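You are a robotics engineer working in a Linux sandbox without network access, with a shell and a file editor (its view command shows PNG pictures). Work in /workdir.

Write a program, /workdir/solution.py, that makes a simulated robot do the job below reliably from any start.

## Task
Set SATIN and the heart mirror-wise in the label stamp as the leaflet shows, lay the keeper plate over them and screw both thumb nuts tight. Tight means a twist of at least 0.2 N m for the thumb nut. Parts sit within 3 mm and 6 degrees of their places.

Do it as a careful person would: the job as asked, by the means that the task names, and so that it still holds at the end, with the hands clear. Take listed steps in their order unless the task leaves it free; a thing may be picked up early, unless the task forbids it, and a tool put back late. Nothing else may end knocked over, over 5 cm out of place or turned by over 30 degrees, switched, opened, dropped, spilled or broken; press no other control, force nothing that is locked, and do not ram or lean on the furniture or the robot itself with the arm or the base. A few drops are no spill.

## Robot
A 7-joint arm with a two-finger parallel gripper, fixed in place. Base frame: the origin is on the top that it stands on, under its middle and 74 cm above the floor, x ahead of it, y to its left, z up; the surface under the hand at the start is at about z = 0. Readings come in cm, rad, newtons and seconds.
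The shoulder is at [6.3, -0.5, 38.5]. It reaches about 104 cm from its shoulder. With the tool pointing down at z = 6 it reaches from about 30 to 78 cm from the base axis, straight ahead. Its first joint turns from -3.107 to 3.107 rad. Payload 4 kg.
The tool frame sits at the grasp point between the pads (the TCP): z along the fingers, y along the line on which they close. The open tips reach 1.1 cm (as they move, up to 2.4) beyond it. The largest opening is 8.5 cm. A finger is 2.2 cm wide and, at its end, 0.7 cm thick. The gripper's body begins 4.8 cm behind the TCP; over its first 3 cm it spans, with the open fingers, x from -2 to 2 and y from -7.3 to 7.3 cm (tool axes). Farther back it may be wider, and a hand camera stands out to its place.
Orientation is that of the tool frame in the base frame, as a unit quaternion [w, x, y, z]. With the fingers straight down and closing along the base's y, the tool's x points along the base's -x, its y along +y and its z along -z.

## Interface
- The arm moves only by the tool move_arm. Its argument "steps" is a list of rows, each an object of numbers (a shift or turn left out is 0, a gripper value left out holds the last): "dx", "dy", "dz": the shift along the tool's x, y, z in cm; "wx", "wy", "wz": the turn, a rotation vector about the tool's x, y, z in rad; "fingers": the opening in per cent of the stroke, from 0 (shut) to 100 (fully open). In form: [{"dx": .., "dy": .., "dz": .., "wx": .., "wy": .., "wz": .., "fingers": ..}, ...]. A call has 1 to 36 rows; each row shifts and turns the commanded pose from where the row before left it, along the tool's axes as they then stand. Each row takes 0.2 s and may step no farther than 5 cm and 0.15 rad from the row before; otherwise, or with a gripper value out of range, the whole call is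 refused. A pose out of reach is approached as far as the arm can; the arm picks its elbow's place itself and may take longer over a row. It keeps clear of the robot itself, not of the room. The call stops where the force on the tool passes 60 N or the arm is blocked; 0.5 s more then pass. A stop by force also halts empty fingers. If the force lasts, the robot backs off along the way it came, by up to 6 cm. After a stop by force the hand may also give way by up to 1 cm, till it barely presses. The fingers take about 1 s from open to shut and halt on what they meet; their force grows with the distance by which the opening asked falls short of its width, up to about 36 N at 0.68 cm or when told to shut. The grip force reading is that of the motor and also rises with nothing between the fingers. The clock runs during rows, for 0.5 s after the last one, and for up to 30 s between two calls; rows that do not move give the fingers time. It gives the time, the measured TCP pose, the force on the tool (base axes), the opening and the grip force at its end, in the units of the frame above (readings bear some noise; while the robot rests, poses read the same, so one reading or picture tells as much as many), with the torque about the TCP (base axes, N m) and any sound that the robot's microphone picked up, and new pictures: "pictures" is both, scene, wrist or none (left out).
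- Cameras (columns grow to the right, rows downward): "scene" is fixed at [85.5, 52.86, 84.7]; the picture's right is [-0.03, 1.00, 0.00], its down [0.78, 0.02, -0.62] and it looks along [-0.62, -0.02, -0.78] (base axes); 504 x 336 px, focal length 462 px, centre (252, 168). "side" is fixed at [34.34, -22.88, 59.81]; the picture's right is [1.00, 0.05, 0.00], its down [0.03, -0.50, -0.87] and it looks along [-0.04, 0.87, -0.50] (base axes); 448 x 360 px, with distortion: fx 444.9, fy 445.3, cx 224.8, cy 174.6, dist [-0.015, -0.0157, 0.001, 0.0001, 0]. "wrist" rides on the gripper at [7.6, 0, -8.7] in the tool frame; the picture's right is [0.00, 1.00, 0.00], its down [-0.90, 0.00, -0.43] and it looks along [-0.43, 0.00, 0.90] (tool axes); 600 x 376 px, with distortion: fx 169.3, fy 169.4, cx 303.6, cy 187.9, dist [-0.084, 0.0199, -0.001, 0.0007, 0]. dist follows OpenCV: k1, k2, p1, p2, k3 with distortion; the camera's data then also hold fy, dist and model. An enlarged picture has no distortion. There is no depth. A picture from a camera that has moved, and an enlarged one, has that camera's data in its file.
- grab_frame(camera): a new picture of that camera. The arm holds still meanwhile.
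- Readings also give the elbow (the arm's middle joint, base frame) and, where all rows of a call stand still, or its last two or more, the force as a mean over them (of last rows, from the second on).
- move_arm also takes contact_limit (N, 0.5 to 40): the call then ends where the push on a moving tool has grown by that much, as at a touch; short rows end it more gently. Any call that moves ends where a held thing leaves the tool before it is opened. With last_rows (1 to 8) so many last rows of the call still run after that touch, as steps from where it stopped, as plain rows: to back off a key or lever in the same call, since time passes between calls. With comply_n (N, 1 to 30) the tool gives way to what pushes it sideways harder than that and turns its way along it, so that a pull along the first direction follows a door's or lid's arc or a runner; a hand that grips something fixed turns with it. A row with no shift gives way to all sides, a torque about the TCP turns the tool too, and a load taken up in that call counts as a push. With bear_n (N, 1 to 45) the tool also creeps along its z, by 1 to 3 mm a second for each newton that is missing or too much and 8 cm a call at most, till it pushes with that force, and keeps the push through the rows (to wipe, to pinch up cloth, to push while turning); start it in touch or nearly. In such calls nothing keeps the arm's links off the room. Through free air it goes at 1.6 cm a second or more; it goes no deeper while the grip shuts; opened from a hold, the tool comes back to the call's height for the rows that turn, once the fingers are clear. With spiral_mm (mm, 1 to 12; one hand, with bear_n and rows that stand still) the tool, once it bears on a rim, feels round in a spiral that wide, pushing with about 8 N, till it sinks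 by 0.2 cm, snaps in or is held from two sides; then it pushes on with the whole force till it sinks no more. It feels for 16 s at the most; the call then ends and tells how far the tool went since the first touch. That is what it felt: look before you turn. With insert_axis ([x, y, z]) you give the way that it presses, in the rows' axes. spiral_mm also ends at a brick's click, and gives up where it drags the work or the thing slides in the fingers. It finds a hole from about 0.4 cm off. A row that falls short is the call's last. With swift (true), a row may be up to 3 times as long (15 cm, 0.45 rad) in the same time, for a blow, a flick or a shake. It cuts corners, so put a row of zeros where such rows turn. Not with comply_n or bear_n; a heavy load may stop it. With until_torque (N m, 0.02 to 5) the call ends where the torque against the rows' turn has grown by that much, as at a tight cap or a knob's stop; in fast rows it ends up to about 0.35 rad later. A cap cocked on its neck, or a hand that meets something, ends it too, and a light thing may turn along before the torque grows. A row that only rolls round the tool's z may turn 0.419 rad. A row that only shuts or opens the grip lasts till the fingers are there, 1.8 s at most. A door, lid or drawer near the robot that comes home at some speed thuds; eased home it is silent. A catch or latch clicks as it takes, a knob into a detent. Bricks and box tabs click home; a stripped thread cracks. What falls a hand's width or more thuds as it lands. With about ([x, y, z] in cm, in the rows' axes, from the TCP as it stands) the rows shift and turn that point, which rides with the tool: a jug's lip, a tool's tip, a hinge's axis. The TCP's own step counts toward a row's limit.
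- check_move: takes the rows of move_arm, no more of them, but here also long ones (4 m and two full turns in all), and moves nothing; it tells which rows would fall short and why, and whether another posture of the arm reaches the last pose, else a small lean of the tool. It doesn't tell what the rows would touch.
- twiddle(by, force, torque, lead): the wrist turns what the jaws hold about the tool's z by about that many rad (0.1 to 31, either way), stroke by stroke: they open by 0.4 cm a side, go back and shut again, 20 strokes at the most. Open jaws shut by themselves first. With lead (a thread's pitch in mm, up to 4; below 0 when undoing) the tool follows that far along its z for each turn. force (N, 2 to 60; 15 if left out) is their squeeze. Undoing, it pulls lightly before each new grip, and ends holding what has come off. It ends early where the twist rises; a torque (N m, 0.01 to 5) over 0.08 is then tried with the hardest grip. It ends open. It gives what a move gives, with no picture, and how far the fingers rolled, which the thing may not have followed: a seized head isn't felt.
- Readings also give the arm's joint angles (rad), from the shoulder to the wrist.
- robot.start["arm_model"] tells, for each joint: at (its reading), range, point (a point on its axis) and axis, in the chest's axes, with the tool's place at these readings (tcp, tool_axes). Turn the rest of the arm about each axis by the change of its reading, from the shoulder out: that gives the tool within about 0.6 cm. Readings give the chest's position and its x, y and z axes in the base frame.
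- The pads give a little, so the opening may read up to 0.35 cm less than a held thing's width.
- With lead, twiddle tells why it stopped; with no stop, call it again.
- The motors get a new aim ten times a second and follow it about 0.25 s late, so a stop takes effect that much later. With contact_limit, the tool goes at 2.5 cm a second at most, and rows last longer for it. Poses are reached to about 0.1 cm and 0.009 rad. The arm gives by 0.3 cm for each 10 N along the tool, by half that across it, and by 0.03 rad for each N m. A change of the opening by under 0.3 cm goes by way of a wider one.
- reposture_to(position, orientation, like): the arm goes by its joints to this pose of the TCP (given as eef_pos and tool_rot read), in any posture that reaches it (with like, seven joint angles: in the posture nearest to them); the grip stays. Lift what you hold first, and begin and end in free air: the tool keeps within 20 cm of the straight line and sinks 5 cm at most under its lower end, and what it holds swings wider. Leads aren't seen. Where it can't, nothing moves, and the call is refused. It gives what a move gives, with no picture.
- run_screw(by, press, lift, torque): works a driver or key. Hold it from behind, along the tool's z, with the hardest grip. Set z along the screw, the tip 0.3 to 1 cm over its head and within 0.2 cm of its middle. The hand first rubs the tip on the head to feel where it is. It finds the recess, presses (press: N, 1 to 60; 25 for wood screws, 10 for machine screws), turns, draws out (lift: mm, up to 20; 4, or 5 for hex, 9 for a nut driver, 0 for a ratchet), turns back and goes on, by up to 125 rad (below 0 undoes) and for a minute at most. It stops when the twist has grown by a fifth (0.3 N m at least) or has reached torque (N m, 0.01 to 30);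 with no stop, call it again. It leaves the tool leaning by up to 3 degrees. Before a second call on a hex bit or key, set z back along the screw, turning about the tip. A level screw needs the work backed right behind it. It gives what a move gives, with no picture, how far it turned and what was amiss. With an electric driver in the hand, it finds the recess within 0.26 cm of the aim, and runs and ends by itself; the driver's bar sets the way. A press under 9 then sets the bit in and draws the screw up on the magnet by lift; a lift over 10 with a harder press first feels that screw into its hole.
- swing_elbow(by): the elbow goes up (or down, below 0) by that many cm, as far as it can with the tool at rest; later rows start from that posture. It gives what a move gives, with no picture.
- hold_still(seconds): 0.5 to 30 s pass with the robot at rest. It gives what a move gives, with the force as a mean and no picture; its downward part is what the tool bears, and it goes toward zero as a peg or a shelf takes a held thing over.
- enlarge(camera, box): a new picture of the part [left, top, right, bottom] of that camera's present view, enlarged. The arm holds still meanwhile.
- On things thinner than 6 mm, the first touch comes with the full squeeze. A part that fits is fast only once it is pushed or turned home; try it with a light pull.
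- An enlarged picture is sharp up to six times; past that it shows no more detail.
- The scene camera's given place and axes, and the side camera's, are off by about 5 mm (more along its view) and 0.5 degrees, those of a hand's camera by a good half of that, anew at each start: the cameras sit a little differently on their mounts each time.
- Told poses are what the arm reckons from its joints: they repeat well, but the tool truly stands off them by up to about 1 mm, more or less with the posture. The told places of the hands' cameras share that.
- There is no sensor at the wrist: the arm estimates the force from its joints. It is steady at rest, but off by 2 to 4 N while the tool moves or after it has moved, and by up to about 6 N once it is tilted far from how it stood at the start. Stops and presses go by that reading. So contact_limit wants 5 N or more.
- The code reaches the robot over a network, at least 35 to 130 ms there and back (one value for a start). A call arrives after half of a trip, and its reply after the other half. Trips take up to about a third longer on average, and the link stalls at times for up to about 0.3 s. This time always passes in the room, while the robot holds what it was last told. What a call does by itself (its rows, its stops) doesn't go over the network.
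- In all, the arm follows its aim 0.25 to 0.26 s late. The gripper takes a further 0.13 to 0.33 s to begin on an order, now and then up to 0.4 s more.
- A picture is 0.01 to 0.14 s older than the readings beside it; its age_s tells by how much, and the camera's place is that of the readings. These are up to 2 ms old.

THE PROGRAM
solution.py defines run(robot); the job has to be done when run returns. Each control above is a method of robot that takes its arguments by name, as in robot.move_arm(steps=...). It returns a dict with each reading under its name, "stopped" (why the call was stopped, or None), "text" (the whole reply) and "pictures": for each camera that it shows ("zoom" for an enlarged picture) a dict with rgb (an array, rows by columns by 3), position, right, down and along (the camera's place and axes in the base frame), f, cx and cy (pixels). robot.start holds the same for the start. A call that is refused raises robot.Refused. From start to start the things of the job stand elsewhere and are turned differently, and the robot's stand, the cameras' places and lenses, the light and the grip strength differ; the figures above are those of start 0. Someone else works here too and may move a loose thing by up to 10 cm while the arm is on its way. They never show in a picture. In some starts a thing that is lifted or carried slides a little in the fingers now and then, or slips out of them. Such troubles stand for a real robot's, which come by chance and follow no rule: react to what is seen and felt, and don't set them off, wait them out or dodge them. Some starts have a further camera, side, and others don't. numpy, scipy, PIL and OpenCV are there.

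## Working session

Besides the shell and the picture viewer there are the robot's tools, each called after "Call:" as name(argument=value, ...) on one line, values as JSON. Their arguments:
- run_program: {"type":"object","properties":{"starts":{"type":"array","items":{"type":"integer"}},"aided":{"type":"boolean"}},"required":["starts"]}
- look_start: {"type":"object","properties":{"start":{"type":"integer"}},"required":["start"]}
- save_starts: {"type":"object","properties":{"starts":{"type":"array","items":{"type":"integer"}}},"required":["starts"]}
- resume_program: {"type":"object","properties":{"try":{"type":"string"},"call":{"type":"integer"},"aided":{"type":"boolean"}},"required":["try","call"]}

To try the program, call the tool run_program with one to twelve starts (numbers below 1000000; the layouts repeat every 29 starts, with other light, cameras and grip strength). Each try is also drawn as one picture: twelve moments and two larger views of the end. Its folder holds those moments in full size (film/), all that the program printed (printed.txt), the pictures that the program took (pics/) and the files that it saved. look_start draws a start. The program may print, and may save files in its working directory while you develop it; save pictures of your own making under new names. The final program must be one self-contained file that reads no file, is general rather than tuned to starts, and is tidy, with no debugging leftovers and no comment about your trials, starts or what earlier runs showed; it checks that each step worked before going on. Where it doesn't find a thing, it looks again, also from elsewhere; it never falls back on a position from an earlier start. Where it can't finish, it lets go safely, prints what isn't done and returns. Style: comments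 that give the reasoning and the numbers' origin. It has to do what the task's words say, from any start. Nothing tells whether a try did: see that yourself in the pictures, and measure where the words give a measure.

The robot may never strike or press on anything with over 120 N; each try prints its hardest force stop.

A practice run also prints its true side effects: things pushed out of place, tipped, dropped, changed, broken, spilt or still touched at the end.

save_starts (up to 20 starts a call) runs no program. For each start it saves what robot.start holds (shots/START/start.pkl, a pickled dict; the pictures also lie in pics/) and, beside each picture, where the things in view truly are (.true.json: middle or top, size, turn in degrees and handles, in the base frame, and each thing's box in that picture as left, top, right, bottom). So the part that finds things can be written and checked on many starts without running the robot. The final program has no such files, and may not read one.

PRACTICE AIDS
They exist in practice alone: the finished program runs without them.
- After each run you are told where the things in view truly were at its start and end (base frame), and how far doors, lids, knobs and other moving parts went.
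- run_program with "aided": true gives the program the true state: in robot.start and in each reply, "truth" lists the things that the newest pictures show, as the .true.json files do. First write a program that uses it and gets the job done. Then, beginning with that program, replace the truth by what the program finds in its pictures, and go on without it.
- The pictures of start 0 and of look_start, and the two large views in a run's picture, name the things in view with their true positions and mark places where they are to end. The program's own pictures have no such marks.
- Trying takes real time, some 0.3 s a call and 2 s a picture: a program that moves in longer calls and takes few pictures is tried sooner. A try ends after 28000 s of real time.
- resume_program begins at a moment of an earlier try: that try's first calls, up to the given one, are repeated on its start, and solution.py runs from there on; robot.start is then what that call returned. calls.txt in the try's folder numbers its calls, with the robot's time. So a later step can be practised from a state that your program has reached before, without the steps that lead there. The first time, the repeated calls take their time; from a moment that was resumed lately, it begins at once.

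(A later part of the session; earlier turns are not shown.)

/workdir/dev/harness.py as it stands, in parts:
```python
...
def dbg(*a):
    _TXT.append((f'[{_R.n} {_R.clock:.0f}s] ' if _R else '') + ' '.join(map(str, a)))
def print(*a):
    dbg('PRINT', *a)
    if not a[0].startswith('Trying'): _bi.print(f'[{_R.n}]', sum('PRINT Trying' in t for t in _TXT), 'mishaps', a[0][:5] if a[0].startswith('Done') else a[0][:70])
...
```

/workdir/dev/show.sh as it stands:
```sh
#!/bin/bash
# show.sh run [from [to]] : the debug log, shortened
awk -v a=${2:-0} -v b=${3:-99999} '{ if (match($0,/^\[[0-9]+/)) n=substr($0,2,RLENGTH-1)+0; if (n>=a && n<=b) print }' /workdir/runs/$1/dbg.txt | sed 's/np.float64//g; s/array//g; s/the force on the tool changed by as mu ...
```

Call:
run_program(starts=[5,8,9,10,11,14,18,20,21,24,25,28], aided=true)

```text
start 5: the program ran to its end; ended at 1178 s after 492 calls; force stops 0; side effects: none; picture: runs/016_start5/film.png
truly, at the start (base frame, cm): type holder middle [40.1, 9.5, 3.9], turned 155.0 degrees; letter s block middle [51.0, 15.8, 2.7], turned 77.0 degrees; letter a block middle [32.9, -8.8, 2.7], turned 72.0 degrees; letter t block middle [78.7, 28.0, 1.0], turned -157.0 degrees; letter i block middle [54.8, 24.4, 2.7], turned 2.0 degrees; letter n block middle [73.9, 22.7, 2.7], turned 23.0 degrees; heart block middle [66.7, 4.3, 2.7], turned -103.0 degrees; keeper plate middle [38.0, -14.3, 2.7], turned -135.0 degrees; thumb nut middle [58.6, -5.3, 2.0], turned -68.0 degrees; thumb nut middle [25.3, -5.0, 2.0], turned 95.0 degrees; stamp kit board middle [57.2, -5.3, 1.2], turned -135.0 degrees; stamp leaflet middle [70.1, -18.4, 14.5], turned -135.0 degrees
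truly, at the end (base frame, cm): type holder middle [43.1, 6.5, 3.9], turned 155.0 degrees; letter s block middle [39.4, 8.2, 4.3], turned -25.0 degrees; letter a block middle [40.9, 7.5, 4.3], turned 155.0 degrees; letter t block middle [42.3, 6.9, 4.3], turned 155.0 degrees; letter i block middle [43.8, 6.2, 4.3], turned -25.0 degrees; letter n block middle [45.2, 5.6, 4.3], turned 155.0 degrees; heart block middle [46.7, 4.9, 4.3], turned 155.0 degrees; keeper plate middle [43.1, 6.6, 5.0], turned 155.0 degrees; thumb nut middle [37.0, 9.4, 6.1], turned -66.0 degrees; thumb nut middle [49.2, 3.7, 6.1], turned 19.0 degrees; stamp kit board middle [57.2, -5.3, 1.2], turned -135.0 degrees; stamp leaflet middle [70.1, -18.4, 14.5], turned -135.0 degrees; teal scrunchie middle [9.0, -17.2, 1.4], its own corners [[9.9, -14.5, 1.5], [6.1, -16.7, 1.3], [9.0, -20.0, 1.3], [11.8, -16.3, 1.4]], 71% lying open
[490] 2 mishaps Done:

start 8: the program ran to its end; ended at 1026 s after 414 calls; force stops 0; side effects: none; picture: runs/016_start8/film.png
truly, at the start (base frame, cm): type holder middle [48.5, 19.3, 3.9], turned -80.0 degrees; letter s block middle [20.2, 21.3, 2.7], turned 64.0 degrees; letter a block middle [40.6, 29.2, 2.7], turned -26.0 degrees; letter t block middle [57.4, 39.2, 2.7], turned -118.0 degrees; letter i block middle [30.7, 33.6, 2.7], turned 133.0 degrees; letter n block middle [32.7, 44.0, 2.7], turned -157.0 degrees; heart block middle [24.8, 28.9, 2.7], turned -129.0 degrees; keeper plate middle [72.8, 34.3, 2.7], turned -2.0 degrees; thumb nut middle [75.0, 15.9, 2.0], turned -40.0 degrees; thumb nut middle [82.4, 16.2, 2.0], turned 158.0 degrees; stamp kit board middle [53.0, 42.0, 1.2], turned -2.0 degrees; stamp leaflet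 middle [53.6, 60.3, 14.5], turned -2.0 degrees; ribbon reel middle [8.6, 40.0, 1.5], turned 0.0 degrees; red scrunchie middle [8.6, 31.0, 1.4], its own corners [[7.0, 28.7, 1.4], [10.6, 29.0, 1.3], [10.3, 33.4, 1.3], [7.0, 33.3, 1.4]], 71% lying open
truly, at the end (base frame, cm): type holder middle [49.5, 23.2, 3.9], turned -81.0 degrees; letter s block middle [50.2, 19.2, 4.3], turned 99.0 degrees; letter a block middle [50.0, 20.8, 4.3], turned -80.0 degrees; letter t block middle [49.7, 22.4, 4.3], turned -80.0 degrees; letter i block middle [49.4, 24.0, 4.3], turned 100.0 degrees; letter n block middle [49.2, 25.5, 4.3], turned -81.0 degrees; heart block middle [48.9, 27.1, 4.3], turned -81.0 degrees; keeper plate middle [49.5, 23.3, 5.0], turned 99.0 degrees; thumb nut middle [48.4, 29.8, 6.1], turned -23.0 degrees; thumb nut middle [50.6, 16.6, 6.1], turned 127.0 degrees; stamp kit board middle [53.0, 42.0, 1.2], turned -2.0 degrees; stamp leaflet middle [53.6, 60.3, 14.5], turned -2.0 degrees; red scrunchie middle [8.6, 31.0, 1.4], its own corners [[7.0, 28.7, 1.4], [10.6, 29.0, 1.3], [10.3, 33.4, 1.3], [7.0, 33.3, 1.4]], 71% lying open; ribbon reel middle [8.6, 40.0, 1.5], turned 0.0 degrees; order tray middle [4.5, 35.5, 0.6], turned 0.0 degrees
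[412] 1 mishaps Done:

start 9: the program ran to its end; ended at 1221 s after 475 calls; force stops 0; side effects: none; picture: runs/016_start9/film.png
truly, at the start (base frame, cm): type holder middle [45.3, 13.7, 3.9], turned 147.0 degrees; letter s block middle [68.6, 12.0, 2.7], turned 157.0 degrees; letter a block middle [72.0, 38.7, 2.7], turned -78.0 degrees; letter t block middle [56.3, 20.7, 2.7], turned -160.0 degrees; letter i block middle [66.2, 34.0, 2.7], turned 94.0 degrees; letter n block middle [61.2, 18.8, 2.7], turned 169.0 degrees; heart block middle [75.1, 17.8, 2.7], turned -168.0 degrees; keeper plate middle [45.6, -6.0, 2.7], turned -135.0 degrees; thumb nut middle [74.0, 10.9, 2.0], turned 165.0 degrees; thumb nut middle [57.2, -8.5, 2.0], turned 143.0 degrees; stamp kit board middle [64.7, 3.2, 1.2], turned -135.0 degrees
truly, at the end (base frame, cm): type holder middle [46.4, 11.6, 3.9], turned 148.0 degrees; letter s block middle [43.0, 13.8, 4.3], turned 148.0 degrees; letter a block middle [44.3, 12.9, 4.3], turned 148.0 degrees; letter t block middle [45.6, 12.1, 4.3], turned 148.0 degrees; letter i block middle [47.0, 11.2, 4.3], turned -32.0 degrees; letter n block middle [48.4, 10.4, 4.3], turned 148.0 degrees; heart block middle [49.8, 9.4, 4.3], turned 148.0 degrees; keeper plate middle [46.4, 11.6, 5.0], turned 148.0 degrees; thumb nut middle [40.7, 15.2, 6.1], turned 163.0 degrees; thumb nut middle [52.0, 8.0, 6.1], turned 91.0 degrees; stamp kit board middle [64.7, 3.2, 1.2], turned -135.0 degrees; stamp leaflet middle [77.7, -9.8, 14.5], turned -135.0 degrees; teal scrunchie middle [16.1, -10.1, 1.4], its own corners [[17.0, -7.4, 1.5], [13.2, -9.6, 1.3], [16.1, -12.9, 1.3], [18.8, -9.2, 1.4]], 71% lying open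; small dish middle [13.1, -13.1, 0.5], turned -135.0 degrees
[473] 1 mishaps Done:

start 10: the program ran to its end; ended at 1177 s after 449 calls; force stops 0; side effects: none; picture: runs/016_start10/film.png
truly, at the start (base frame, cm): type holder middle [49.5, 15.4, 3.9], turned 83.0 degrees; letter s block middle [39.1, 26.1, 2.7], turned -113.0 degrees; letter a block middle [24.1, 27.1, 1.4], turned -171.0 degrees; letter t block middle [58.4, 30.2, 2.7], turned -26.0 degrees; letter i block middle [58.0, 35.6, 2.7], turned -19.0 degrees; letter n block middle [38.6, 35.5, 2.7], turned 131.0 degrees; heart block middle [39.8, 12.3, 2.7], turned 15.0 degrees; keeper plate middle [82.1, 25.0, 2.7], turned -1.0 degrees; thumb nut middle [81.6, 11.4, 2.0], turned 33.0 degrees; thumb nut middle [58.0, 13.6, 2.0], turned -116.0 degrees; ribbon reel middle [18.6, 30.0, 1.5], turned 0.0 degrees; hair pin tin middle [10.4, 30.0, 1.4], turned 0.0 degrees; order tray middle [14.5, 25.5, 0.6], turned 0.0 degrees; red scrunchie middle [18.6, 21.0, 1.4], its own corners [[16.9, 18.7, 1.4], [20.5, 19.0, 1.3], [20.3, 23.4, 1.3], [16.9, 23.3, 1.4]], 72% lying open; pink hair claw middle [10.4, 21.0, 1.9], turned 0.0 degrees; left window handle middle [26.5, 67.9, 60.7], turned to 0.0 degrees (shut 0.0, open 90.0)
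truly, at the end (base frame, cm): type holder middle [49.6, 15.5, 3.9], turned 82.0 degrees; letter s block middle [50.2, 19.5, 4.3], turned -98.0 degrees; letter a block middle [50.0, 18.0, 4.3], turned 82.0 degrees; letter t block middle [49.7, 16.4, 4.3], turned 82.0 degrees; letter i block middle [49.5, 14.8, 4.3], turned 82.0 degrees; letter n block middle [49.2, 13.2, 4.3], turned 82.0 degrees; heart block middle [49.0, 11.5, 4.3], turned 82.0 degrees; keeper plate middle [49.6, 15.6, 5.0], turned 82.0 degrees; thumb nut middle [48.6, 8.9, 6.1], turned -1.0 degrees; thumb nut middle [50.5, 22.2, 6.1], turned -120.0 degrees; stamp kit board middle [62.2, 32.4, 1.2], turned -1.0 degrees; red scrunchie middle [18.6, 21.0, 1.4], its own corners [[16.9, 18.7, 1.4], [20.5, 19.0, 1.3], [20.3, 23.4, 1.3], [16.9, 23.3, 1.4]], 72% lying open; ribbon reel middle [18.6, 30.0, 1.5], turned 0.0 degrees; stamp leaflet middle [62.6, 50.8, 14.5], turned -1.0 degrees; order tray middle [14.5, 25.5, 0.6], turned 0.0 degrees; pink hair claw middle [10.4, 21.0, 1.9], turned 0.0 degrees
truly, parts that move: left window handle turns from 0 (shut) to 90 (open) degrees: 0 at the start, 0 to 0 on the way, 0 at the end
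[447] 0 mishaps Done:

start 11: the program ran to its end; ended at 1114 s after 436 calls; force stops 0; side effects: none; picture: runs/016_start11/film.png
truly, at the start (base frame, cm): type holder middle [11.6, 64.5, 3.9], turned -146.0 degrees; letter s block middle [29.1, 52.9, 2.7], turned -127.0 degrees; letter a block middle [43.4, 61.6, 2.7], turned 107.0 degrees; letter t block middle [-2.5, 56.8, 2.7], turned 92.0 degrees; letter i block middle [16.8, 52.7, 2.7], turned -98.0 degrees; letter n block middle [-10.0, 43.0, 2.7], turned 98.0 degrees; heart block middle [4.8, 43.1, 2.7], turned -85.0 degrees; keeper plate middle [32.2, 76.7, 2.7], turned 45.0 degrees; thumb nut middle [34.2, 55.9, 2.0], turned 171.0 degrees; thumb nut middle [27.9, 83.7, 2.0], turned -75.0 degrees
truly, at the end (base frame, cm): type holder middle [11.7, 64.4, 3.9], turned -145.0 degrees; letter s block middle [8.3, 62.1, 4.3], turned -145.0 degrees; letter a block middle [9.6, 63.0, 4.3], turned -145.0 degrees; letter t block middle [11.0, 63.9, 4.3], turned -145.0 degrees; letter i block middle [12.3, 64.8, 4.3], turned -145.0 degrees; letter n block middle [13.6, 65.8, 4.3], turned 35.0 degrees; heart block middle [15.0, 66.7, 4.3], turned -145.0 degrees; keeper plate middle [11.7, 64.4, 5.0], turned 35.0 degrees; thumb nut middle [6.1, 60.6, 6.1], turned 163.0 degrees; thumb nut middle [17.2, 68.2, 6.1], turned -77.0 degrees; stamp kit board middle [13.1, 67.5, 1.2], turned 45.0 degrees; stamp leaflet middle [0.1, 80.5, 14.5], turned 45.0 degrees; ribbon reel middle [-15.1, 34.4, 1.5], turned 45.0 degrees; red scrunchie middle [-8.8, 28.0, 1.4], its own corners [[-8.3, 25.2, 1.4], [-6.0, 28.0, 1.3], [-9.2, 30.9, 1.3], [-11.5, 28.5, 1.4]], 71% lying open
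[434] 1 mishaps Done:

start 14: the program ran to its end; ended at 1088 s after 454 calls; force stops 0; side effects: none; picture: runs/016_start14/film.png
truly, at the start (base frame, cm): type holder middle [45.0, 21.4, 3.9], turned 31.0 degrees; letter s block middle [63.1, 14.1, 2.7], turned 81.0 degrees; letter a block middle [68.2, 15.0, 2.7], turned -91.0 degrees; letter t block middle [65.8, 23.3, 2.7], turned -59.0 degrees; letter i block middle [77.6, 17.0, 2.7], turned 28.0 degrees; letter n block middle [58.9, 32.8, 2.7], turned -154.0 degrees; heart block middle [70.0, 30.6, 2.7], turned 101.0 degrees; keeper plate middle [44.7, -5.9, 2.7], turned -134.0 degrees; thumb nut middle [66.2, 4.4, 2.0], turned -155.0 degrees; thumb nut middle [56.2, -8.0, 2.0], turned -89.0 degrees; stamp kit board middle [63.6, 3.7, 1.2], turned -134.0 degrees; stamp leaflet middle [76.9, -8.9, 14.5], turned -134.0 degrees
truly, at the end (base frame, cm): type holder middle [46.0, 20.3, 3.9], turned 42.0 degrees; letter s block middle [49.0, 23.0, 4.3], turned 42.0 degrees; letter a block middle [47.8, 21.9, 4.3], turned 42.0 degrees; letter t block middle [46.7, 20.9, 4.3], turned 42.0 degrees; letter i block middle [45.5, 19.8, 4.3], turned 42.0 degrees; letter n block middle [44.3, 18.7, 4.3], turned -138.0 degrees; heart block middle [43.1, 17.6, 4.3], turned 42.0 degrees; keeper plate middle [46.0, 20.3, 5.0], turned -138.0 degrees; thumb nut middle [51.0, 24.8, 6.1], turned -174.0 degrees; thumb nut middle [41.1, 15.7, 6.1], turned -65.0 degrees; stamp kit board middle [63.6, 3.7, 1.2], turned -134.0 degrees; stamp leaflet middle [76.9, -8.9, 14.5], turned -134.0 degrees; teal scrunchie middle [16.1, -10.1, 1.4], its own corners [[17.0, -7.4, 1.5], [13.2, -9.6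, 1.3], [16.1, -12.9, 1.3], [18.8, -9.2, 1.4]], 71% lying open
[452] 0 mishaps Done:

start 18: the program ran to its end; ended at 1150 s after 445 calls; force stops 0; side effects: none; picture: runs/016_start18/film.png
truly, at the start (base frame, cm): type holder middle [64.0, -7.2, 3.9], turned -67.0 degrees; letter s block middle [40.3, 7.7, 2.7], turned 39.0 degrees; letter a block middle [37.7, -5.3, 2.7], turned -101.0 degrees; letter t block middle [33.6, -3.6, 2.7], turned 75.0 degrees; letter i block middle [56.1, 10.7, 2.7], turned 176.0 degrees; letter n block middle [51.6, -27.1, 2.7], turned -70.0 degrees; heart block middle [33.6, 13.7, 1.7], turned -132.0 degrees; keeper plate middle [77.3, -25.3, 2.7], turned -45.0 degrees; thumb nut middle [61.9, -30.2, 2.0], turned 121.0 degrees; thumb nut middle [46.5, -15.4, 2.0], turned 147.0 degrees; stamp kit board middle [68.2, -6.1, 1.2], turned -45.0 degrees
truly, at the end (base frame, cm): type holder middle [64.0, -7.2, 3.9], turned -67.0 degrees; letter s block middle [65.6, -10.9, 4.3], turned -67.0 degrees; letter a block middle [64.9, -9.5, 4.3], turned -67.0 degrees; letter t block middle [64.3, -8.0, 4.3], turned -67.0 degrees; letter i block middle [63.7, -6.5, 4.3], turned 113.0 degrees; letter n block middle [63.1, -5.0, 4.3], turned -67.0 degrees; heart block middle [62.4, -3.6, 4.3], turned -67.0 degrees; keeper plate middle [63.9, -7.1, 5.0], turned -67.0 degrees; thumb nut middle [61.3, -1.0, 6.1], turned 141.0 degrees; thumb nut middle [66.6, -13.4, 6.1], turned 120.0 degrees; stamp kit board middle [68.2, -6.1, 1.2], turned -45.0 degrees; stamp leaflet middle [81.3, 6.8, 14.5], turned -45.0 degrees; ribbon reel middle [34.4, 22.2, 1.5], turned -45.0 degrees; red scrunchie middle [28.0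, 15.8, 1.4], its own corners [[25.2, 15.4, 1.4], [28.0, 13.0, 1.3], [30.9, 16.3, 1.3], [28.5, 18.6, 1.4]], 71% lying open
[443] 0 mishaps Done:

start 20: the program ran to its end; ended at 1132 s after 438 calls; force stops 0; side effects: none; picture: runs/016_start20/film.png
truly, at the start (base frame, cm): type holder middle [69.2, 27.6, 3.9], turned 44.0 degrees; letter s block middle [54.1, 30.6, 2.7], turned -34.0 degrees; letter a block middle [72.9, 19.7, 2.7], turned 145.0 degrees; letter t block middle [89.2, 30.3, 2.7], turned -157.0 degrees; letter i block middle [69.9, 14.6, 2.7], turned 144.0 degrees; letter n block middle [63.8, 39.1, 2.7], turned -132.0 degrees; heart block middle [48.5, 17.1, 2.7], turned -112.0 degrees; keeper plate middle [52.6, 0.5, 2.7], turned -132.0 degrees; thumb nut middle [75.6, 8.5, 2.0], turned 59.0 degrees; thumb nut middle [42.2, -3.2, 2.0], turned -66.0 degrees; stamp leaflet middle [84.9, -1.7, 14.5], turned -132.0 degrees; stamp kit board middle [71.3, 10.7, 1.2], turned -132.0 degrees; satin scarf middle [33.0, -28.3, 1.9], its own corners [[34.7, -20.6, 0.0], [22.8, -27.5, 0.0], [33.5, -45.5, 0.5], [46.3, -26.0, 0.0]], 33% lying open; teal scrunchie middle [23.1, -3.0, 1.4], its own corners [[24.0, -0.4, 1.5], [20.2, -2.6, 1.3], [23.1, -5.8, 1.3], [25.9, -2.1, 1.4]], 71% lying open
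truly, at the end (base frame, cm): type holder middle [63.2, 23.6, 3.9], turned 44.0 degrees; letter s block middle [66.1, 26.4, 4.3], turned 44.0 degrees; letter a block middle [65.0, 25.3, 4.3], turned 44.0 degrees; letter t block middle [63.8, 24.2, 4.3], turned 44.0 degrees; letter i block middle [62.7, 23.1, 4.3], turned -136.0 degrees; letter n block middle [61.5, 21.9, 4.3], turned -136.0 degrees; heart block middle [60.3, 20.8, 4.3], turned 44.0 degrees; keeper plate middle [63.3, 23.7, 5.0], turned -136.0 degrees; thumb nut middle [58.4, 18.9, 6.1], turned -1.0 degrees; thumb nut middle [68.0, 28.3, 6.1], turned -58.0 degrees; stamp kit board middle [71.3, 10.7, 1.2], turned -132.0 degrees; stamp leaflet middle [84.9, -1.7, 14.5], turned -132.0 degrees; red scrunchie middle [93.6, 49.8, 1.4], its own corners [[93.2, 52.5, 1.4], [90.8, 49.8, 1.3], [94.1, 46.9, 1.3], [96.4, 49.3, 1.4]], 71% lying open; ribbon reel middle [100.0, 43.4, 1.5], turned -135.0 degrees
[436] 0 mishaps Done:

start 21: the program ran to its end; ended at 1034 s after 422 calls; force stops 0; side effects: none; picture: runs/016_start21/film.png
truly, at the start (base frame, cm): type holder middle [51.6, 17.5, 3.9], turned -176.0 degrees; letter s block middle [22.0, 46.4, 2.7], turned 45.0 degrees; letter a block middle [13.5, 45.3, 2.7], turned -104.0 degrees; letter t block middle [32.9, 20.0, 2.7], turned 171.0 degrees; letter i block middle [41.9, 38.7, 2.7], turned 70.0 degrees; letter n block middle [45.0, 26.4, 2.7], turned 31.0 degrees; heart block middle [34.8, 42.1, 2.7], turned 58.0 degrees; keeper plate middle [62.8, 36.9, 2.7], turned 1.0 degrees; thumb nut middle [69.2, 29.2, 2.0], turned 141.0 degrees; thumb nut middle [36.5, 19.5, 2.0], turned -83.0 degrees; stamp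 leaflet middle [42.4, 61.9, 14.5], turned 1.0 degrees; stamp kit board middle [42.7, 43.6, 1.2], turned 1.0 degrees; ribbon reel middle [-1.4, 40.0, 1.5], turned 0.0 degrees; red scrunchie middle [-1.4, 31.0, 1.4], its own corners [[-3.0, 28.7, 1.4], [0.6, 29.0, 1.3], [0.3, 33.4, 1.3], [-3.0, 33.3, 1.4]], 71% lying open
truly, at the end (base frame, cm): type holder middle [51.6, 19.5, 3.9], turned -176.0 degrees; letter s block middle [47.6, 19.2, 4.3], turned 4.0 degrees; letter a block middle [49.2, 19.3, 4.3], turned -176.0 degrees; letter t block middle [50.8, 19.4, 4.3], turned -176.0 degrees; letter i block middle [52.4, 19.6, 4.3], turned 4.0 degrees; letter n block middle [54.0, 19.7, 4.3], turned 4.0 degrees; heart block middle [55.6, 19.8, 4.3], turned -176.0 degrees; keeper plate middle [51.6, 19.4, 5.0], turned 4.0 degrees; thumb nut middle [45.0, 19.0, 6.1], turned 123.0 degrees; thumb nut middle [58.3, 20.0, 6.1], turned -122.0 degrees; stamp kit board middle [42.7, 43.6, 1.2], turned 1.0 degrees; teal scrunchie middle [85.8, 18.5, 1.4], its own corners [[83.3, 17.3, 1.5], [87.5, 16.1, 1.3], [87.8, 20.5, 1.3], [83.2, 19.8, 1.4]], 71% lying open; small dish middle [90.0, 18.5, 0.5], turned 0.0 degrees; stamp leaflet middle [42.4, 61.9, 14.5], turned 1.0 degrees; brown hair claw middle [94.2, 18.5, 1.9], turned 8.0 degrees
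[420] 1 mishaps Done:

start 24: the program ran to its end; ended at 1038 s after 425 calls; force stops 0; side effects: none; picture: runs/016_start24/film.png
truly, at the start (base frame, cm): type holder middle [57.6, -1.6, 3.9], turned -99.0 degrees; letter s block middle [57.5, 27.0, 2.7], turned -28.0 degrees; letter a block middle [76.6, 25.5, 2.7], turned -105.0 degrees; letter t block middle [43.2, 17.3, 2.7], turned -154.0 degrees; letter i block middle [58.7, 32.6, 2.7], turned 77.0 degrees; letter n block middle [49.6, 20.2, 2.7], turned -94.0 degrees; heart block middle [47.4, 15.8, 2.7], turned -91.0 degrees; keeper plate middle [36.9, -12.8, 2.7], turned -136.0 degrees; thumb nut middle [25.6, -15.6, 2.0], turned -104.0 degrees; thumb nut middle [45.7, -14.9, 2.0], turned -55.0 degrees; stamp kit board middle [56.2, -4.0, 1.2], turned -136.0 degrees; stamp leaflet middle [68.9, -17.3, 14.5], turned -136.0 degrees
truly, at the end (base frame, cm): type holder middle [57.7, -1.6, 3.9], turned -99.0 degrees; letter s block middle [57.0, -5.6, 4.3], turned 81.0 degrees; letter a block middle [57.3, -4.0, 4.3], turned -99.0 degrees; letter t block middle [57.5, -2.5, 4.3], turned -99.0 degrees; letter i block middle [57.8, -0.9, 4.3], turned 81.0 degrees; letter n block middle [58.0, 0.7, 4.3], turned -99.0 degrees; heart block middle [58.3, 2.3, 4.3], turned -99.0 degrees; keeper plate middle [57.7, -1.7, 5.0], turned -99.0 degrees; thumb nut middle [56.6, -8.2, 6.1], turned -126.0 degrees; thumb nut middle [58.7, 5.0, 6.1], turned -71.0 degrees; stamp kit board middle [56.2, -4.0, 1.2], turned -136.0 degrees; stamp leaflet middle [68.9, -17.3, 14.5], turned -136.0 degrees; ribbon reel middle [85.8, 29.3, 1.5], turned -135.0 degrees; red scrunchie middle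 [79.5, 35.7, 1.4], its own corners [[79.0, 38.4, 1.4], [76.7, 35.7, 1.3], [79.9, 32.7, 1.3], [82.3, 35.2, 1.4]], 71% lying open
[423] 1 mishaps Done:

start 25: the program ran to its end; ended at 1564 s after 594 calls; force stops 0; side effects: none; picture: runs/016_start25/film.png
truly, at the start (base frame, cm): type holder middle [56.3, 10.0, 3.8], turned -65.0 degrees; letter s block middle [19.2, 33.1, 1.6], turned 73.0 degrees; letter a block middle [57.7, 39.0, 2.7], turned -95.0 degrees; letter t block middle [27.5, 38.5, 2.7], turned -82.0 degrees; letter i block middle [33.1, 27.0, 2.7], turned 106.0 degrees; letter n block middle [38.4, 26.5, 2.7], turned -100.0 degrees; heart block middle [19.5, 25.8, 1.2], turned 9.0 degrees; keeper plate middle [78.0, 30.2, 2.7], turned 0.0 degrees; thumb nut middle [51.6, 27.1, 2.0], turned 108.0 degrees; thumb nut middle [65.2, 41.8, 2.0], turned -10.0 degrees; stamp kit board middle [58.0, 37.3, 1.2], turned 0.0 degrees
truly, at the end (base frame, cm): type holder middle [62.2, 18.9, 3.9], turned -65.0 degrees; letter s block middle [64.0, 15.2, 4.3], turned -65.0 degrees; letter a block middle [63.3, 16.7, 4.3], turned -65.0 degrees; letter t block middle [62.6, 18.1, 4.3], turned -65.0 degrees; letter i block middle [61.9, 19.6, 4.3], turned -65.0 degrees; letter n block middle [61.3, 21.1, 4.3], turned 115.0 degrees; heart block middle [60.6, 22.6, 4.3], turned -65.0 degrees; keeper plate middle [62.3, 18.9, 5.0], turned -65.0 degrees; thumb nut middle [65.0, 12.8, 6.1], turned 39.0 degrees; thumb nut middle [59.4, 25.0, 6.1], turned -4.0 degrees; stamp kit board middle [58.0, 37.3, 1.2], turned 0.0 degrees; stamp leaflet middle [58.1, 55.7, 14.5], turned 0.0 degrees; teal scrunchie middle [100.8, 13.5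, 1.4], its own corners [[98.3, 12.3, 1.5], [102.5, 11.1, 1.3], [102.8, 15.5, 1.3], [98.2, 14.8, 1.4]], 71% lying open
[592] 5 mishaps Done:

start 28: the program ran to its end; ended at 1101 s after 452 calls; force stops 0; side effects: none; picture: runs/016_start28/film.png
truly, at the start (base frame, cm): type holder middle [60.0, 13.8, 3.9], turned 58.0 degrees; letter s block middle [60.2, 32.5, 2.7], turned 125.0 degrees; letter a block middle [34.9, 6.4, 2.7], turned 128.0 degrees; letter t block middle [79.0, 38.9, 2.7], turned 89.0 degrees; letter i block middle [79.2, 31.4, 2.7], turned 110.0 degrees; letter n block middle [44.2, 20.9, 2.7], turned 152.0 degrees; heart block middle [63.4, 4.8, 2.7], turned -160.0 degrees; keeper plate middle [45.6, -6.0, 2.7], turned -135.0 degrees; thumb nut middle [39.5, 13.4, 2.0], turned 107.0 degrees; thumb nut middle [47.3, 16.9, 2.0], turned -43.0 degrees; stamp kit board middle [64.7, 3.2, 1.2], turned -135.0 degrees; stamp leaflet middle [77.7, -9.8, 14.5], turned -135.0 degrees
truly, at the end (base frame, cm): type holder middle [60.0, 13.8, 3.9], turned 58.0 degrees; letter s block middle [62.2, 17.3, 4.3], turned -122.0 degrees; letter a block middle [61.3, 15.9, 4.3], turned 58.0 degrees; letter t block middle [60.5, 14.6, 4.3], turned 58.0 degrees; letter i block middle [59.6, 13.2, 4.3], turned 58.0 degrees; letter n block middle [58.8, 11.8, 4.3], turned -122.0 degrees; heart block middle [57.9, 10.5, 4.3], turned 58.0 degrees; keeper plate middle [60.0, 13.9, 5.0], turned -122.0 degrees; thumb nut middle [56.5, 8.1, 6.1], turned -13.0 degrees; thumb nut middle [63.6, 19.5, 6.1], turned -51.0 degrees; stamp kit board middle [64.7, 3.2, 1.2], turned -135.0 degrees; stamp leaflet middle [77.7, -9.8,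 14.5], turned -135.0 degrees; red scrunchie middle [86.5, 42.7, 1.4], its own corners [[86.1, 45.5, 1.4], [83.7, 42.7, 1.3], [87.0, 39.8, 1.3], [89.3, 42.3, 1.4]], 71% lying open; ribbon reel middle [92.9, 36.4, 1.5], turned -135.0 degrees
[450] 0 mishaps Done:
```

```bash
cd /workdir; grep -H "PRINT Trying" runs/016_*/dbg.txt | sed 's/runs.016_start//; s/.dbg.txt//; s/PRINT Trying again: //' | cut -c1-110; python3 - <<'E'
import re,glob,numpy as np
err={};
for f in sorted(glob.glob('/workdir/runs/016_*/dbg.txt')):
    t=open(f).read()
    g=[(float(a),float(b)) for a,b in re.findall(r'gap (-?[\d.]+) \[.*?\] \[(-?[\d.]+)\]',t)]
    e=np.array([a-b for a,b in g])
    tw=re.findall(r'   twiddle (\S+) \d+ (.*?) dz',t)
    s=' '.join(f"{float(a):.0f}"+('T' if 'rose' in w else 's'+w[-8:-4] if 'slip' in w else '' if w=='None' else '?'+w[:20]) for a,w in tw)
    print(f.split('start')[1][:-8].ljust(2),f'{e.mean():.2f}±{e.std():.2f}',re.findall(r'picked \D*[\d.]+ ([\d.]+)',t)[-1],'waits',t.count('WAIT'),'felt',t.count('FELT'),'|',s)
E
grep -h -B1 WAIT runs/016_start18/dbg.txt | grep WAIT | cut -c1-260 | head -8
```

```text
11:[114 194s] the fingers missed the T block.
21:[114 205s] the fingers missed the T block.
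24:[133 224s] the I block slipped out of the fingers.
25:[110 294s] the block slipped out of the fingers.
25:[127 343s] the block slipped out of the fingers.
25:[142 393s] the block slipped out of the fingers.
25:[313 694s] the heart block slipped out of the fingers.
25:[329 716s] the fingers missed the heart block.
5:[91 195s] the A block slipped out of the fingers.
5:[102 209s] the A block slipped out of the fingers.
8:[63 128s] the fingers missed the S block.
9:[83 157s] the A block is no longer where it was.
10 -0.09±0.04 21.5 waits 0 felt 0 | 14 14 10 8 5 5 5 5 5 5T 3T 0T 5 1T
11 -0.05±0.04 28.1 waits 2 felt 1 | 14 14 12 12 5 5 5 5 2T 2T 3T 0T
14 -0.16±0.07 29.9 waits 0 felt 0 | 14 14 8 5 5 5 5 5 5 5 1T 4T 1T 0T
18 -0.03±0.04 23.8 waits 7 felt 0 | 14 14 11 12 5 5 5 5 3T 3T 0T 1T
20 -0.15±0.05 33.4 waits 4 felt 0 | 14 14 8 5 5 5 5 5 5 5 5 0T 0T 0T 0T
21 0.07±0.07 25.4 waits 5 felt 0 | 14 14 14 14 5 5 5 5 1T 1T 1T 0T
24 -0.01±0.05 32.7 waits 0 felt 0 | 14 14 12 14 5 5 5 5 1T 2T 0T 0T
25 -0.19±0.06 21.6 waits 11 felt 0 | 13 14 5 5 5 5 5 5 5 5 5 1T 5T 2T 0T
28 -0.17±0.05 39.0 waits 2 felt 0 | 13 14 8 5 5 5 5 5 5 5 5 2T 0T 0T 1T
5  -0.00±0.09 26.6 waits 2 felt 0 | 14 14 14 12 5 5 5 5 4T 0T 1T 1T
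8  0.04±0.07 38.0 waits 1 felt 1 | 14 14 14 14 5 5 5 5T 0T 0T 0T
9  -0.00±0.05 22.7 waits 0 felt 0 | 14 14 14 10 5 5 5 5 5 0T 1T 5 0T 5 5 3T
[34 80s]    WAIT [24.96, -18.7, 13.12] [25.01, -18.69, 13.11] [-1.124, 0.574, -0.447, 2.428, 0.915, 0.295, 0.738] [-1.122, 0.574, -0.449, 2.426, 0.915, 0.297, 0.738]  []
[45 121s]    WAIT [48.53, -56.17, 13.35] [48.54, -56.17, 13.35] [-1.033, 1.295, -0.511, 0.541, 0.504, 1.374, 1.943] [-1.033, 1.295, -0.511, 0.541, 0.504, 1.374, 1.943]  []
[102 229s]    WAIT [37.84, -4.75, 11.32] [37.81, -4.74, 11.29] [-0.096, 0.618, 0.073, 2.278, -0.169, 0.246, -1.45] [-0.094, 0.618, 0.075, 2.278, -0.171, 0.248, -1.45]  []
[126 259s]    WAIT [64.74, -9.27, 12.13] [64.72, -9.27, 12.11] [-0.201, 0.969, -0.073, 1.265, 0.065, 0.906, -1.047] [-0.202, 0.97, -0.073, 1.265, 0.065, 0.908, -1.047]  []
[131 272s]    WAIT [33.42, -4.16, 10.95] [33.43, -4.15, 10.94] [-0.49, 0.663, -0.443, 2.407, 1.166, 0.286, 0.311] [-0.49, 0.663, -0.445, 2.407, 1.164, 0.286, 0.311]  []
[179 341s]    WAIT [63.52, -6.37, 12.01] [63.53, -6.38, 11.99] [-0.168, 0.941, -0.105, 1.344, 0.11, 0.857, -1.134] [-0.168, 0.941, -0.105, 1.342, 0.11, 0.857, -1.134]  []
[249 451s]    WAIT [77.01, -25.14, 8.46] [77.02, -25.11, 8.53] [-0.321, 1.269, -0.087, 0.716, 0.237, 0.962, -0.604] [-0.321, 1.267, -0.087, 0.717, 0.237, 0.962, -0.604]  []
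```

```bash
cd /workdir; python3 - <<'E'
import re,glob
for f in sorted(glob.glob('/workdir/runs/01[456]_*/log.txt')):
    last=0;out=[]
    for l in open(f):
        m=re.search(r'clock=([\d.]+)',l)
        if not m: continue
        c=float(m.group(1));s=re.search(r"move_arm \{'steps': (\d+)\}",l)
        if s and 'stopped=None' in l and c-last<int(s.group(1))*0.2+0.42 and int(s.group(1))>1: out.append((l.split()[0],s.group(1),round(c-last,1)))
        last=c
    if out: print(f.split('/')[3],out[:6])
E
grep -E "^(12[7-9]|13[0-9]) " runs/016_start18/log.txt | sed -E 's/force=.*joint angles/ /' | cut -c1-170; grep -h "plan T" runs/016_start18/dbg.txt | sed 's/np.float64//g; s/array//g; s/  */ /g' | cut -c1-200; W=200 dev/show.sh 016_start25 90 160 | grep -E "examine|plan|PRINT|confirm|picked|STOP" | cut -c1-200 | head -24
```

```text
015_start18 [('145', '10', 2.2), ('160', '10', 2.3), ('175', '10', 2.2), ('191', '10', 2.2), ('207', '10', 2.2), ('222', '10', 2.2)]
127 move_arm {'steps': 12} clock=262.0 eef_pos=[63.91, -5.88, 12.18]  =[0.047, 0.949, 0.29, 1.337, -0.305, 0.895, -2.267]
128 enlarge {'camera': 'wrist', 'box': [157, 91, 429, 261]} clock=None eef_pos=None  =None
129 enlarge {'camera': 'wrist', 'box': [207, 139, 313, 206]} clock=None eef_pos=None  =None
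130 move_arm {'steps': 31} clock=269.8 eef_pos=[33.42, -4.16, 10.95]  =[-0.49, 0.663, -0.443, 2.407, 1.166, 0.286, 0.311]
131 hold_still {'seconds': 2} clock=272.4 eef_pos=[33.43, -4.15, 10.94]  =[-0.49, 0.663, -0.445, 2.407, 1.164, 0.286, 0.311]
132 enlarge {'camera': 'wrist', 'box': [253, 146, 353, 209]} clock=None eef_pos=None  =None
133 move_arm {'steps': 2} clock=273.8 eef_pos=[33.39, -4.26, 8.55]  =[-0.314, 0.707, -0.211, 2.419, 1.396, 0.14, 0.068]
134 move_arm {'steps': 11, 'contact_limit': 9.0} clock=276.8 eef_pos=[33.32, -4.24, 4.57]  =[-0.428, 0.885, -0.365, 2.412, 1.977, 0.305, -0.496]
135 move_arm {'steps': 1} clock=278.1 eef_pos=[33.32, -4.24, 4.57]  =[-0.428, 0.883, -0.365, 2.412, 1.977, 0.305, -0.496]
136 move_arm {'steps': 3} clock=279.7 eef_pos=[33.38, -4.23, 9.11]  =[-0.351, 0.696, -0.274, 2.41, 1.286, 0.192, 0.166]
137 move_arm {'steps': 20} clock=284.5 eef_pos=[63.78, -7.26, 11.34]  =[-0.176, 0.953, -0.094, 1.342, 0.103, 0.838, -1.114]
138 enlarge {'camera': 'wrist', 'box': [236, 167, 373, 252]} clock=None eef_pos=None  =None
139 enlarge {'camera': 'wrist', 'box': [151, 94, 456, 285]} clock=None eef_pos=None  =None
[129 262s] plan T block ((0.04), 3.8, 0.0, 'pick', ([-0.148, 27.682, 4.64 , -0.001, -0. , 1.468]), 'place', ([-0.131, 58.536, 6.266, 0.006, -0.011, -1.034]), 'tilt', 0.01)
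[90 235s] picked type holder 6.99 22.1
[93 241s] STOP move_arm {'contact_limit': 9.0} stopped in row 8: touch [0.0, 0.3, -10.6]
[100 258s] examine type holder [62.2 19. 2.8] -> type holder [62.18 18.87 2.8 ] yaw -65.7 tilt 0.1 | true type holder off [-0.02 -0.03 0. ] yaw -65.0 tilt 0
[100 258s] plan block ((0.51), 3.8, 0.0, 'pick', ([ 1.07 , 29.404, 3.856, 0.013, -0.033, 2.221]), 'place', ([ 0.896, 45.532, 3.505, -0.816, -0.653, -0.896]), 'tilt', 0.18)
[103 279s] confirm block 0.71 | true heart block off [-0.01 -0.01 0.14] yaw 9.0 tilt 71
[108 287s] picked block 2.39 22.5
[109 294s] STOP move_arm {} stopped in row 25: the held thing left the tool [0.2, 1.4, -0.4]
[110 294s] PRINT Trying again: the block slipped out of the fingers.
[119 308s] examine block [34.9 35. 1.2] -> block [37.88 29.74 2.13] yaw -61.6 tilt 90.5 | true heart block off [0.08 0.03 0.12] yaw -92.0 tilt 90
[119 308s] plan block ((0.86), 3.8, 0.0, 'pick', ([ 0.779, 45.384, 4.041, -0.4 , 0.581, 0.591]), 'place', ([ 0.822, 46.374, 3.808, 0.155, -0.677, 0.225]), 'tilt', 0.18)
[121 334s] confirm block 0.82 | true heart block off [0.02 0.1 0.12] yaw -92.0 tilt 90
[125 341s] picked block 2.39 21.2
[126 342s] STOP move_arm {} stopped in row 5: the held thing left the tool [0.2, 1.8, -0.3]
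[127 343s] PRINT Trying again: the block slipped out of the fingers.
[135 359s] examine block [38.3 32.2 1.2] -> block [37.81 29.84 2.12] yaw -68.2 tilt 90.7 | true heart block off [0.03 0.03 0.1 ] yaw -103.0 tilt 90
[135 359s] plan block ((0.86), 3.8, 0.0, 'pick', ([ 0.781, 45.425, 4.027, -0.392, 0.59 , 0.573]), 'place', ([ 0.822, 46.374, 3.808, 0.155, -0.677, 0.225]), 'tilt', 0.18)
[137 385s] confirm block 0.83 | true heart block off [0.01 0.1 0.1 ] yaw -103.0 tilt 90
[142 393s] STOP move_arm {} stopped in row 1: the held thing left the tool [0.7, 0.4, 0.0]
[142 393s] PRINT Trying again: the block slipped out of the fingers.
[145 396s] examine block [38.3 26.6 1.2] -> N block [38.45 26.53 1.2 ] yaw 79.8 tilt 0.0 | true letter n block off [0.05 0.03 0.02] yaw -100.0 tilt 0
[151 409s] examine block [38.1 31.4 1.2] -> block [37.5 30.15 2.19] yaw 66.8 tilt 90.9 | true heart block off [-0.04 0.02 0.16] yaw -109.0 tilt 90
[151 409s] plan block ((0.45), 3.8, 0.0, 'pick', ([ 0.78 , 45.583, 4.018, -0.179, 0.506, 0.338]), 'place', ([ 0.842, 46.466, 3.713, -0.272, -0.826, -0.318]), 'tilt', 0.18)
[153 436s] confirm block 0.82 | true heart block off [0.02 0.1 0.14] yaw -109.0 tilt 90
[157 443s] picked block 2.39 22.1
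```

```bash
cd /workdir && ls && wc -l src/*.py && cat dev/build.sh && cat src/0_head.py && grep -n "dbg" src/*.py && python3 dev/unused.py
```

```text
__pycache__
dev
pics
runs
shots
solution.py
src
start0
     8 src/0_head.py
   134 src/a_geometry.py
    42 src/b_hand.py
   259 src/c_fit.py
   200 src/d_parts.py
   415 src/e_seeing.py
   172 src/f_arm.py
   203 src/g_bench.py
   255 src/h_search.py
   202 src/i_grips.py
   102 src/j_handling.py
   369 src/k_job.py
  2361 total
#!/bin/bash
# build.sh [extra files]: dev build with the harness; "final" builds the clean program
cd /workdir
if [ "$1" = final ]; then cat src/*.py > solution.py; else cat src/*.py "$@" dev/harness.py > solution.py; fi
python3 -m py_compile solution.py && wc -l solution.py
import copy
import functools
import itertools

import cv2
import numpy as np
from scipy.spatial.transform import Rotation

src/k_job.py:160:        dbg('   seated', part, round(mark, 2), twist_between(part.pose, T), read_glyph(T, view)[::2] if part.kind is BLOCK else '')
src/k_job.py:221:        dbg('   gap', round(height, 2), arm.reply['force'], [round(t['centre'][2] - 6.1, 1) for t in _R.last_truth if 'nut' in t['name'] and np.linalg.norm(t['centre'] - nut.middle) < 2] if hasattr(_R, 'last_truth') else '')
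src/k_job.py:237:        dbg('   twiddle', arm.reply["fingers rolled"], arm.reply['strokes'], why, 'dz', round(arm.tool[2, 3] - T[2, 3], 2), 'xy', (arm.tool - T)[:2, 3], arm.reply['torque'])
unused ['_', '__init__', '__str__', 'run']
undefined ['_R', 'dbg']
long [1833, 2152, 2213, 2229]
```

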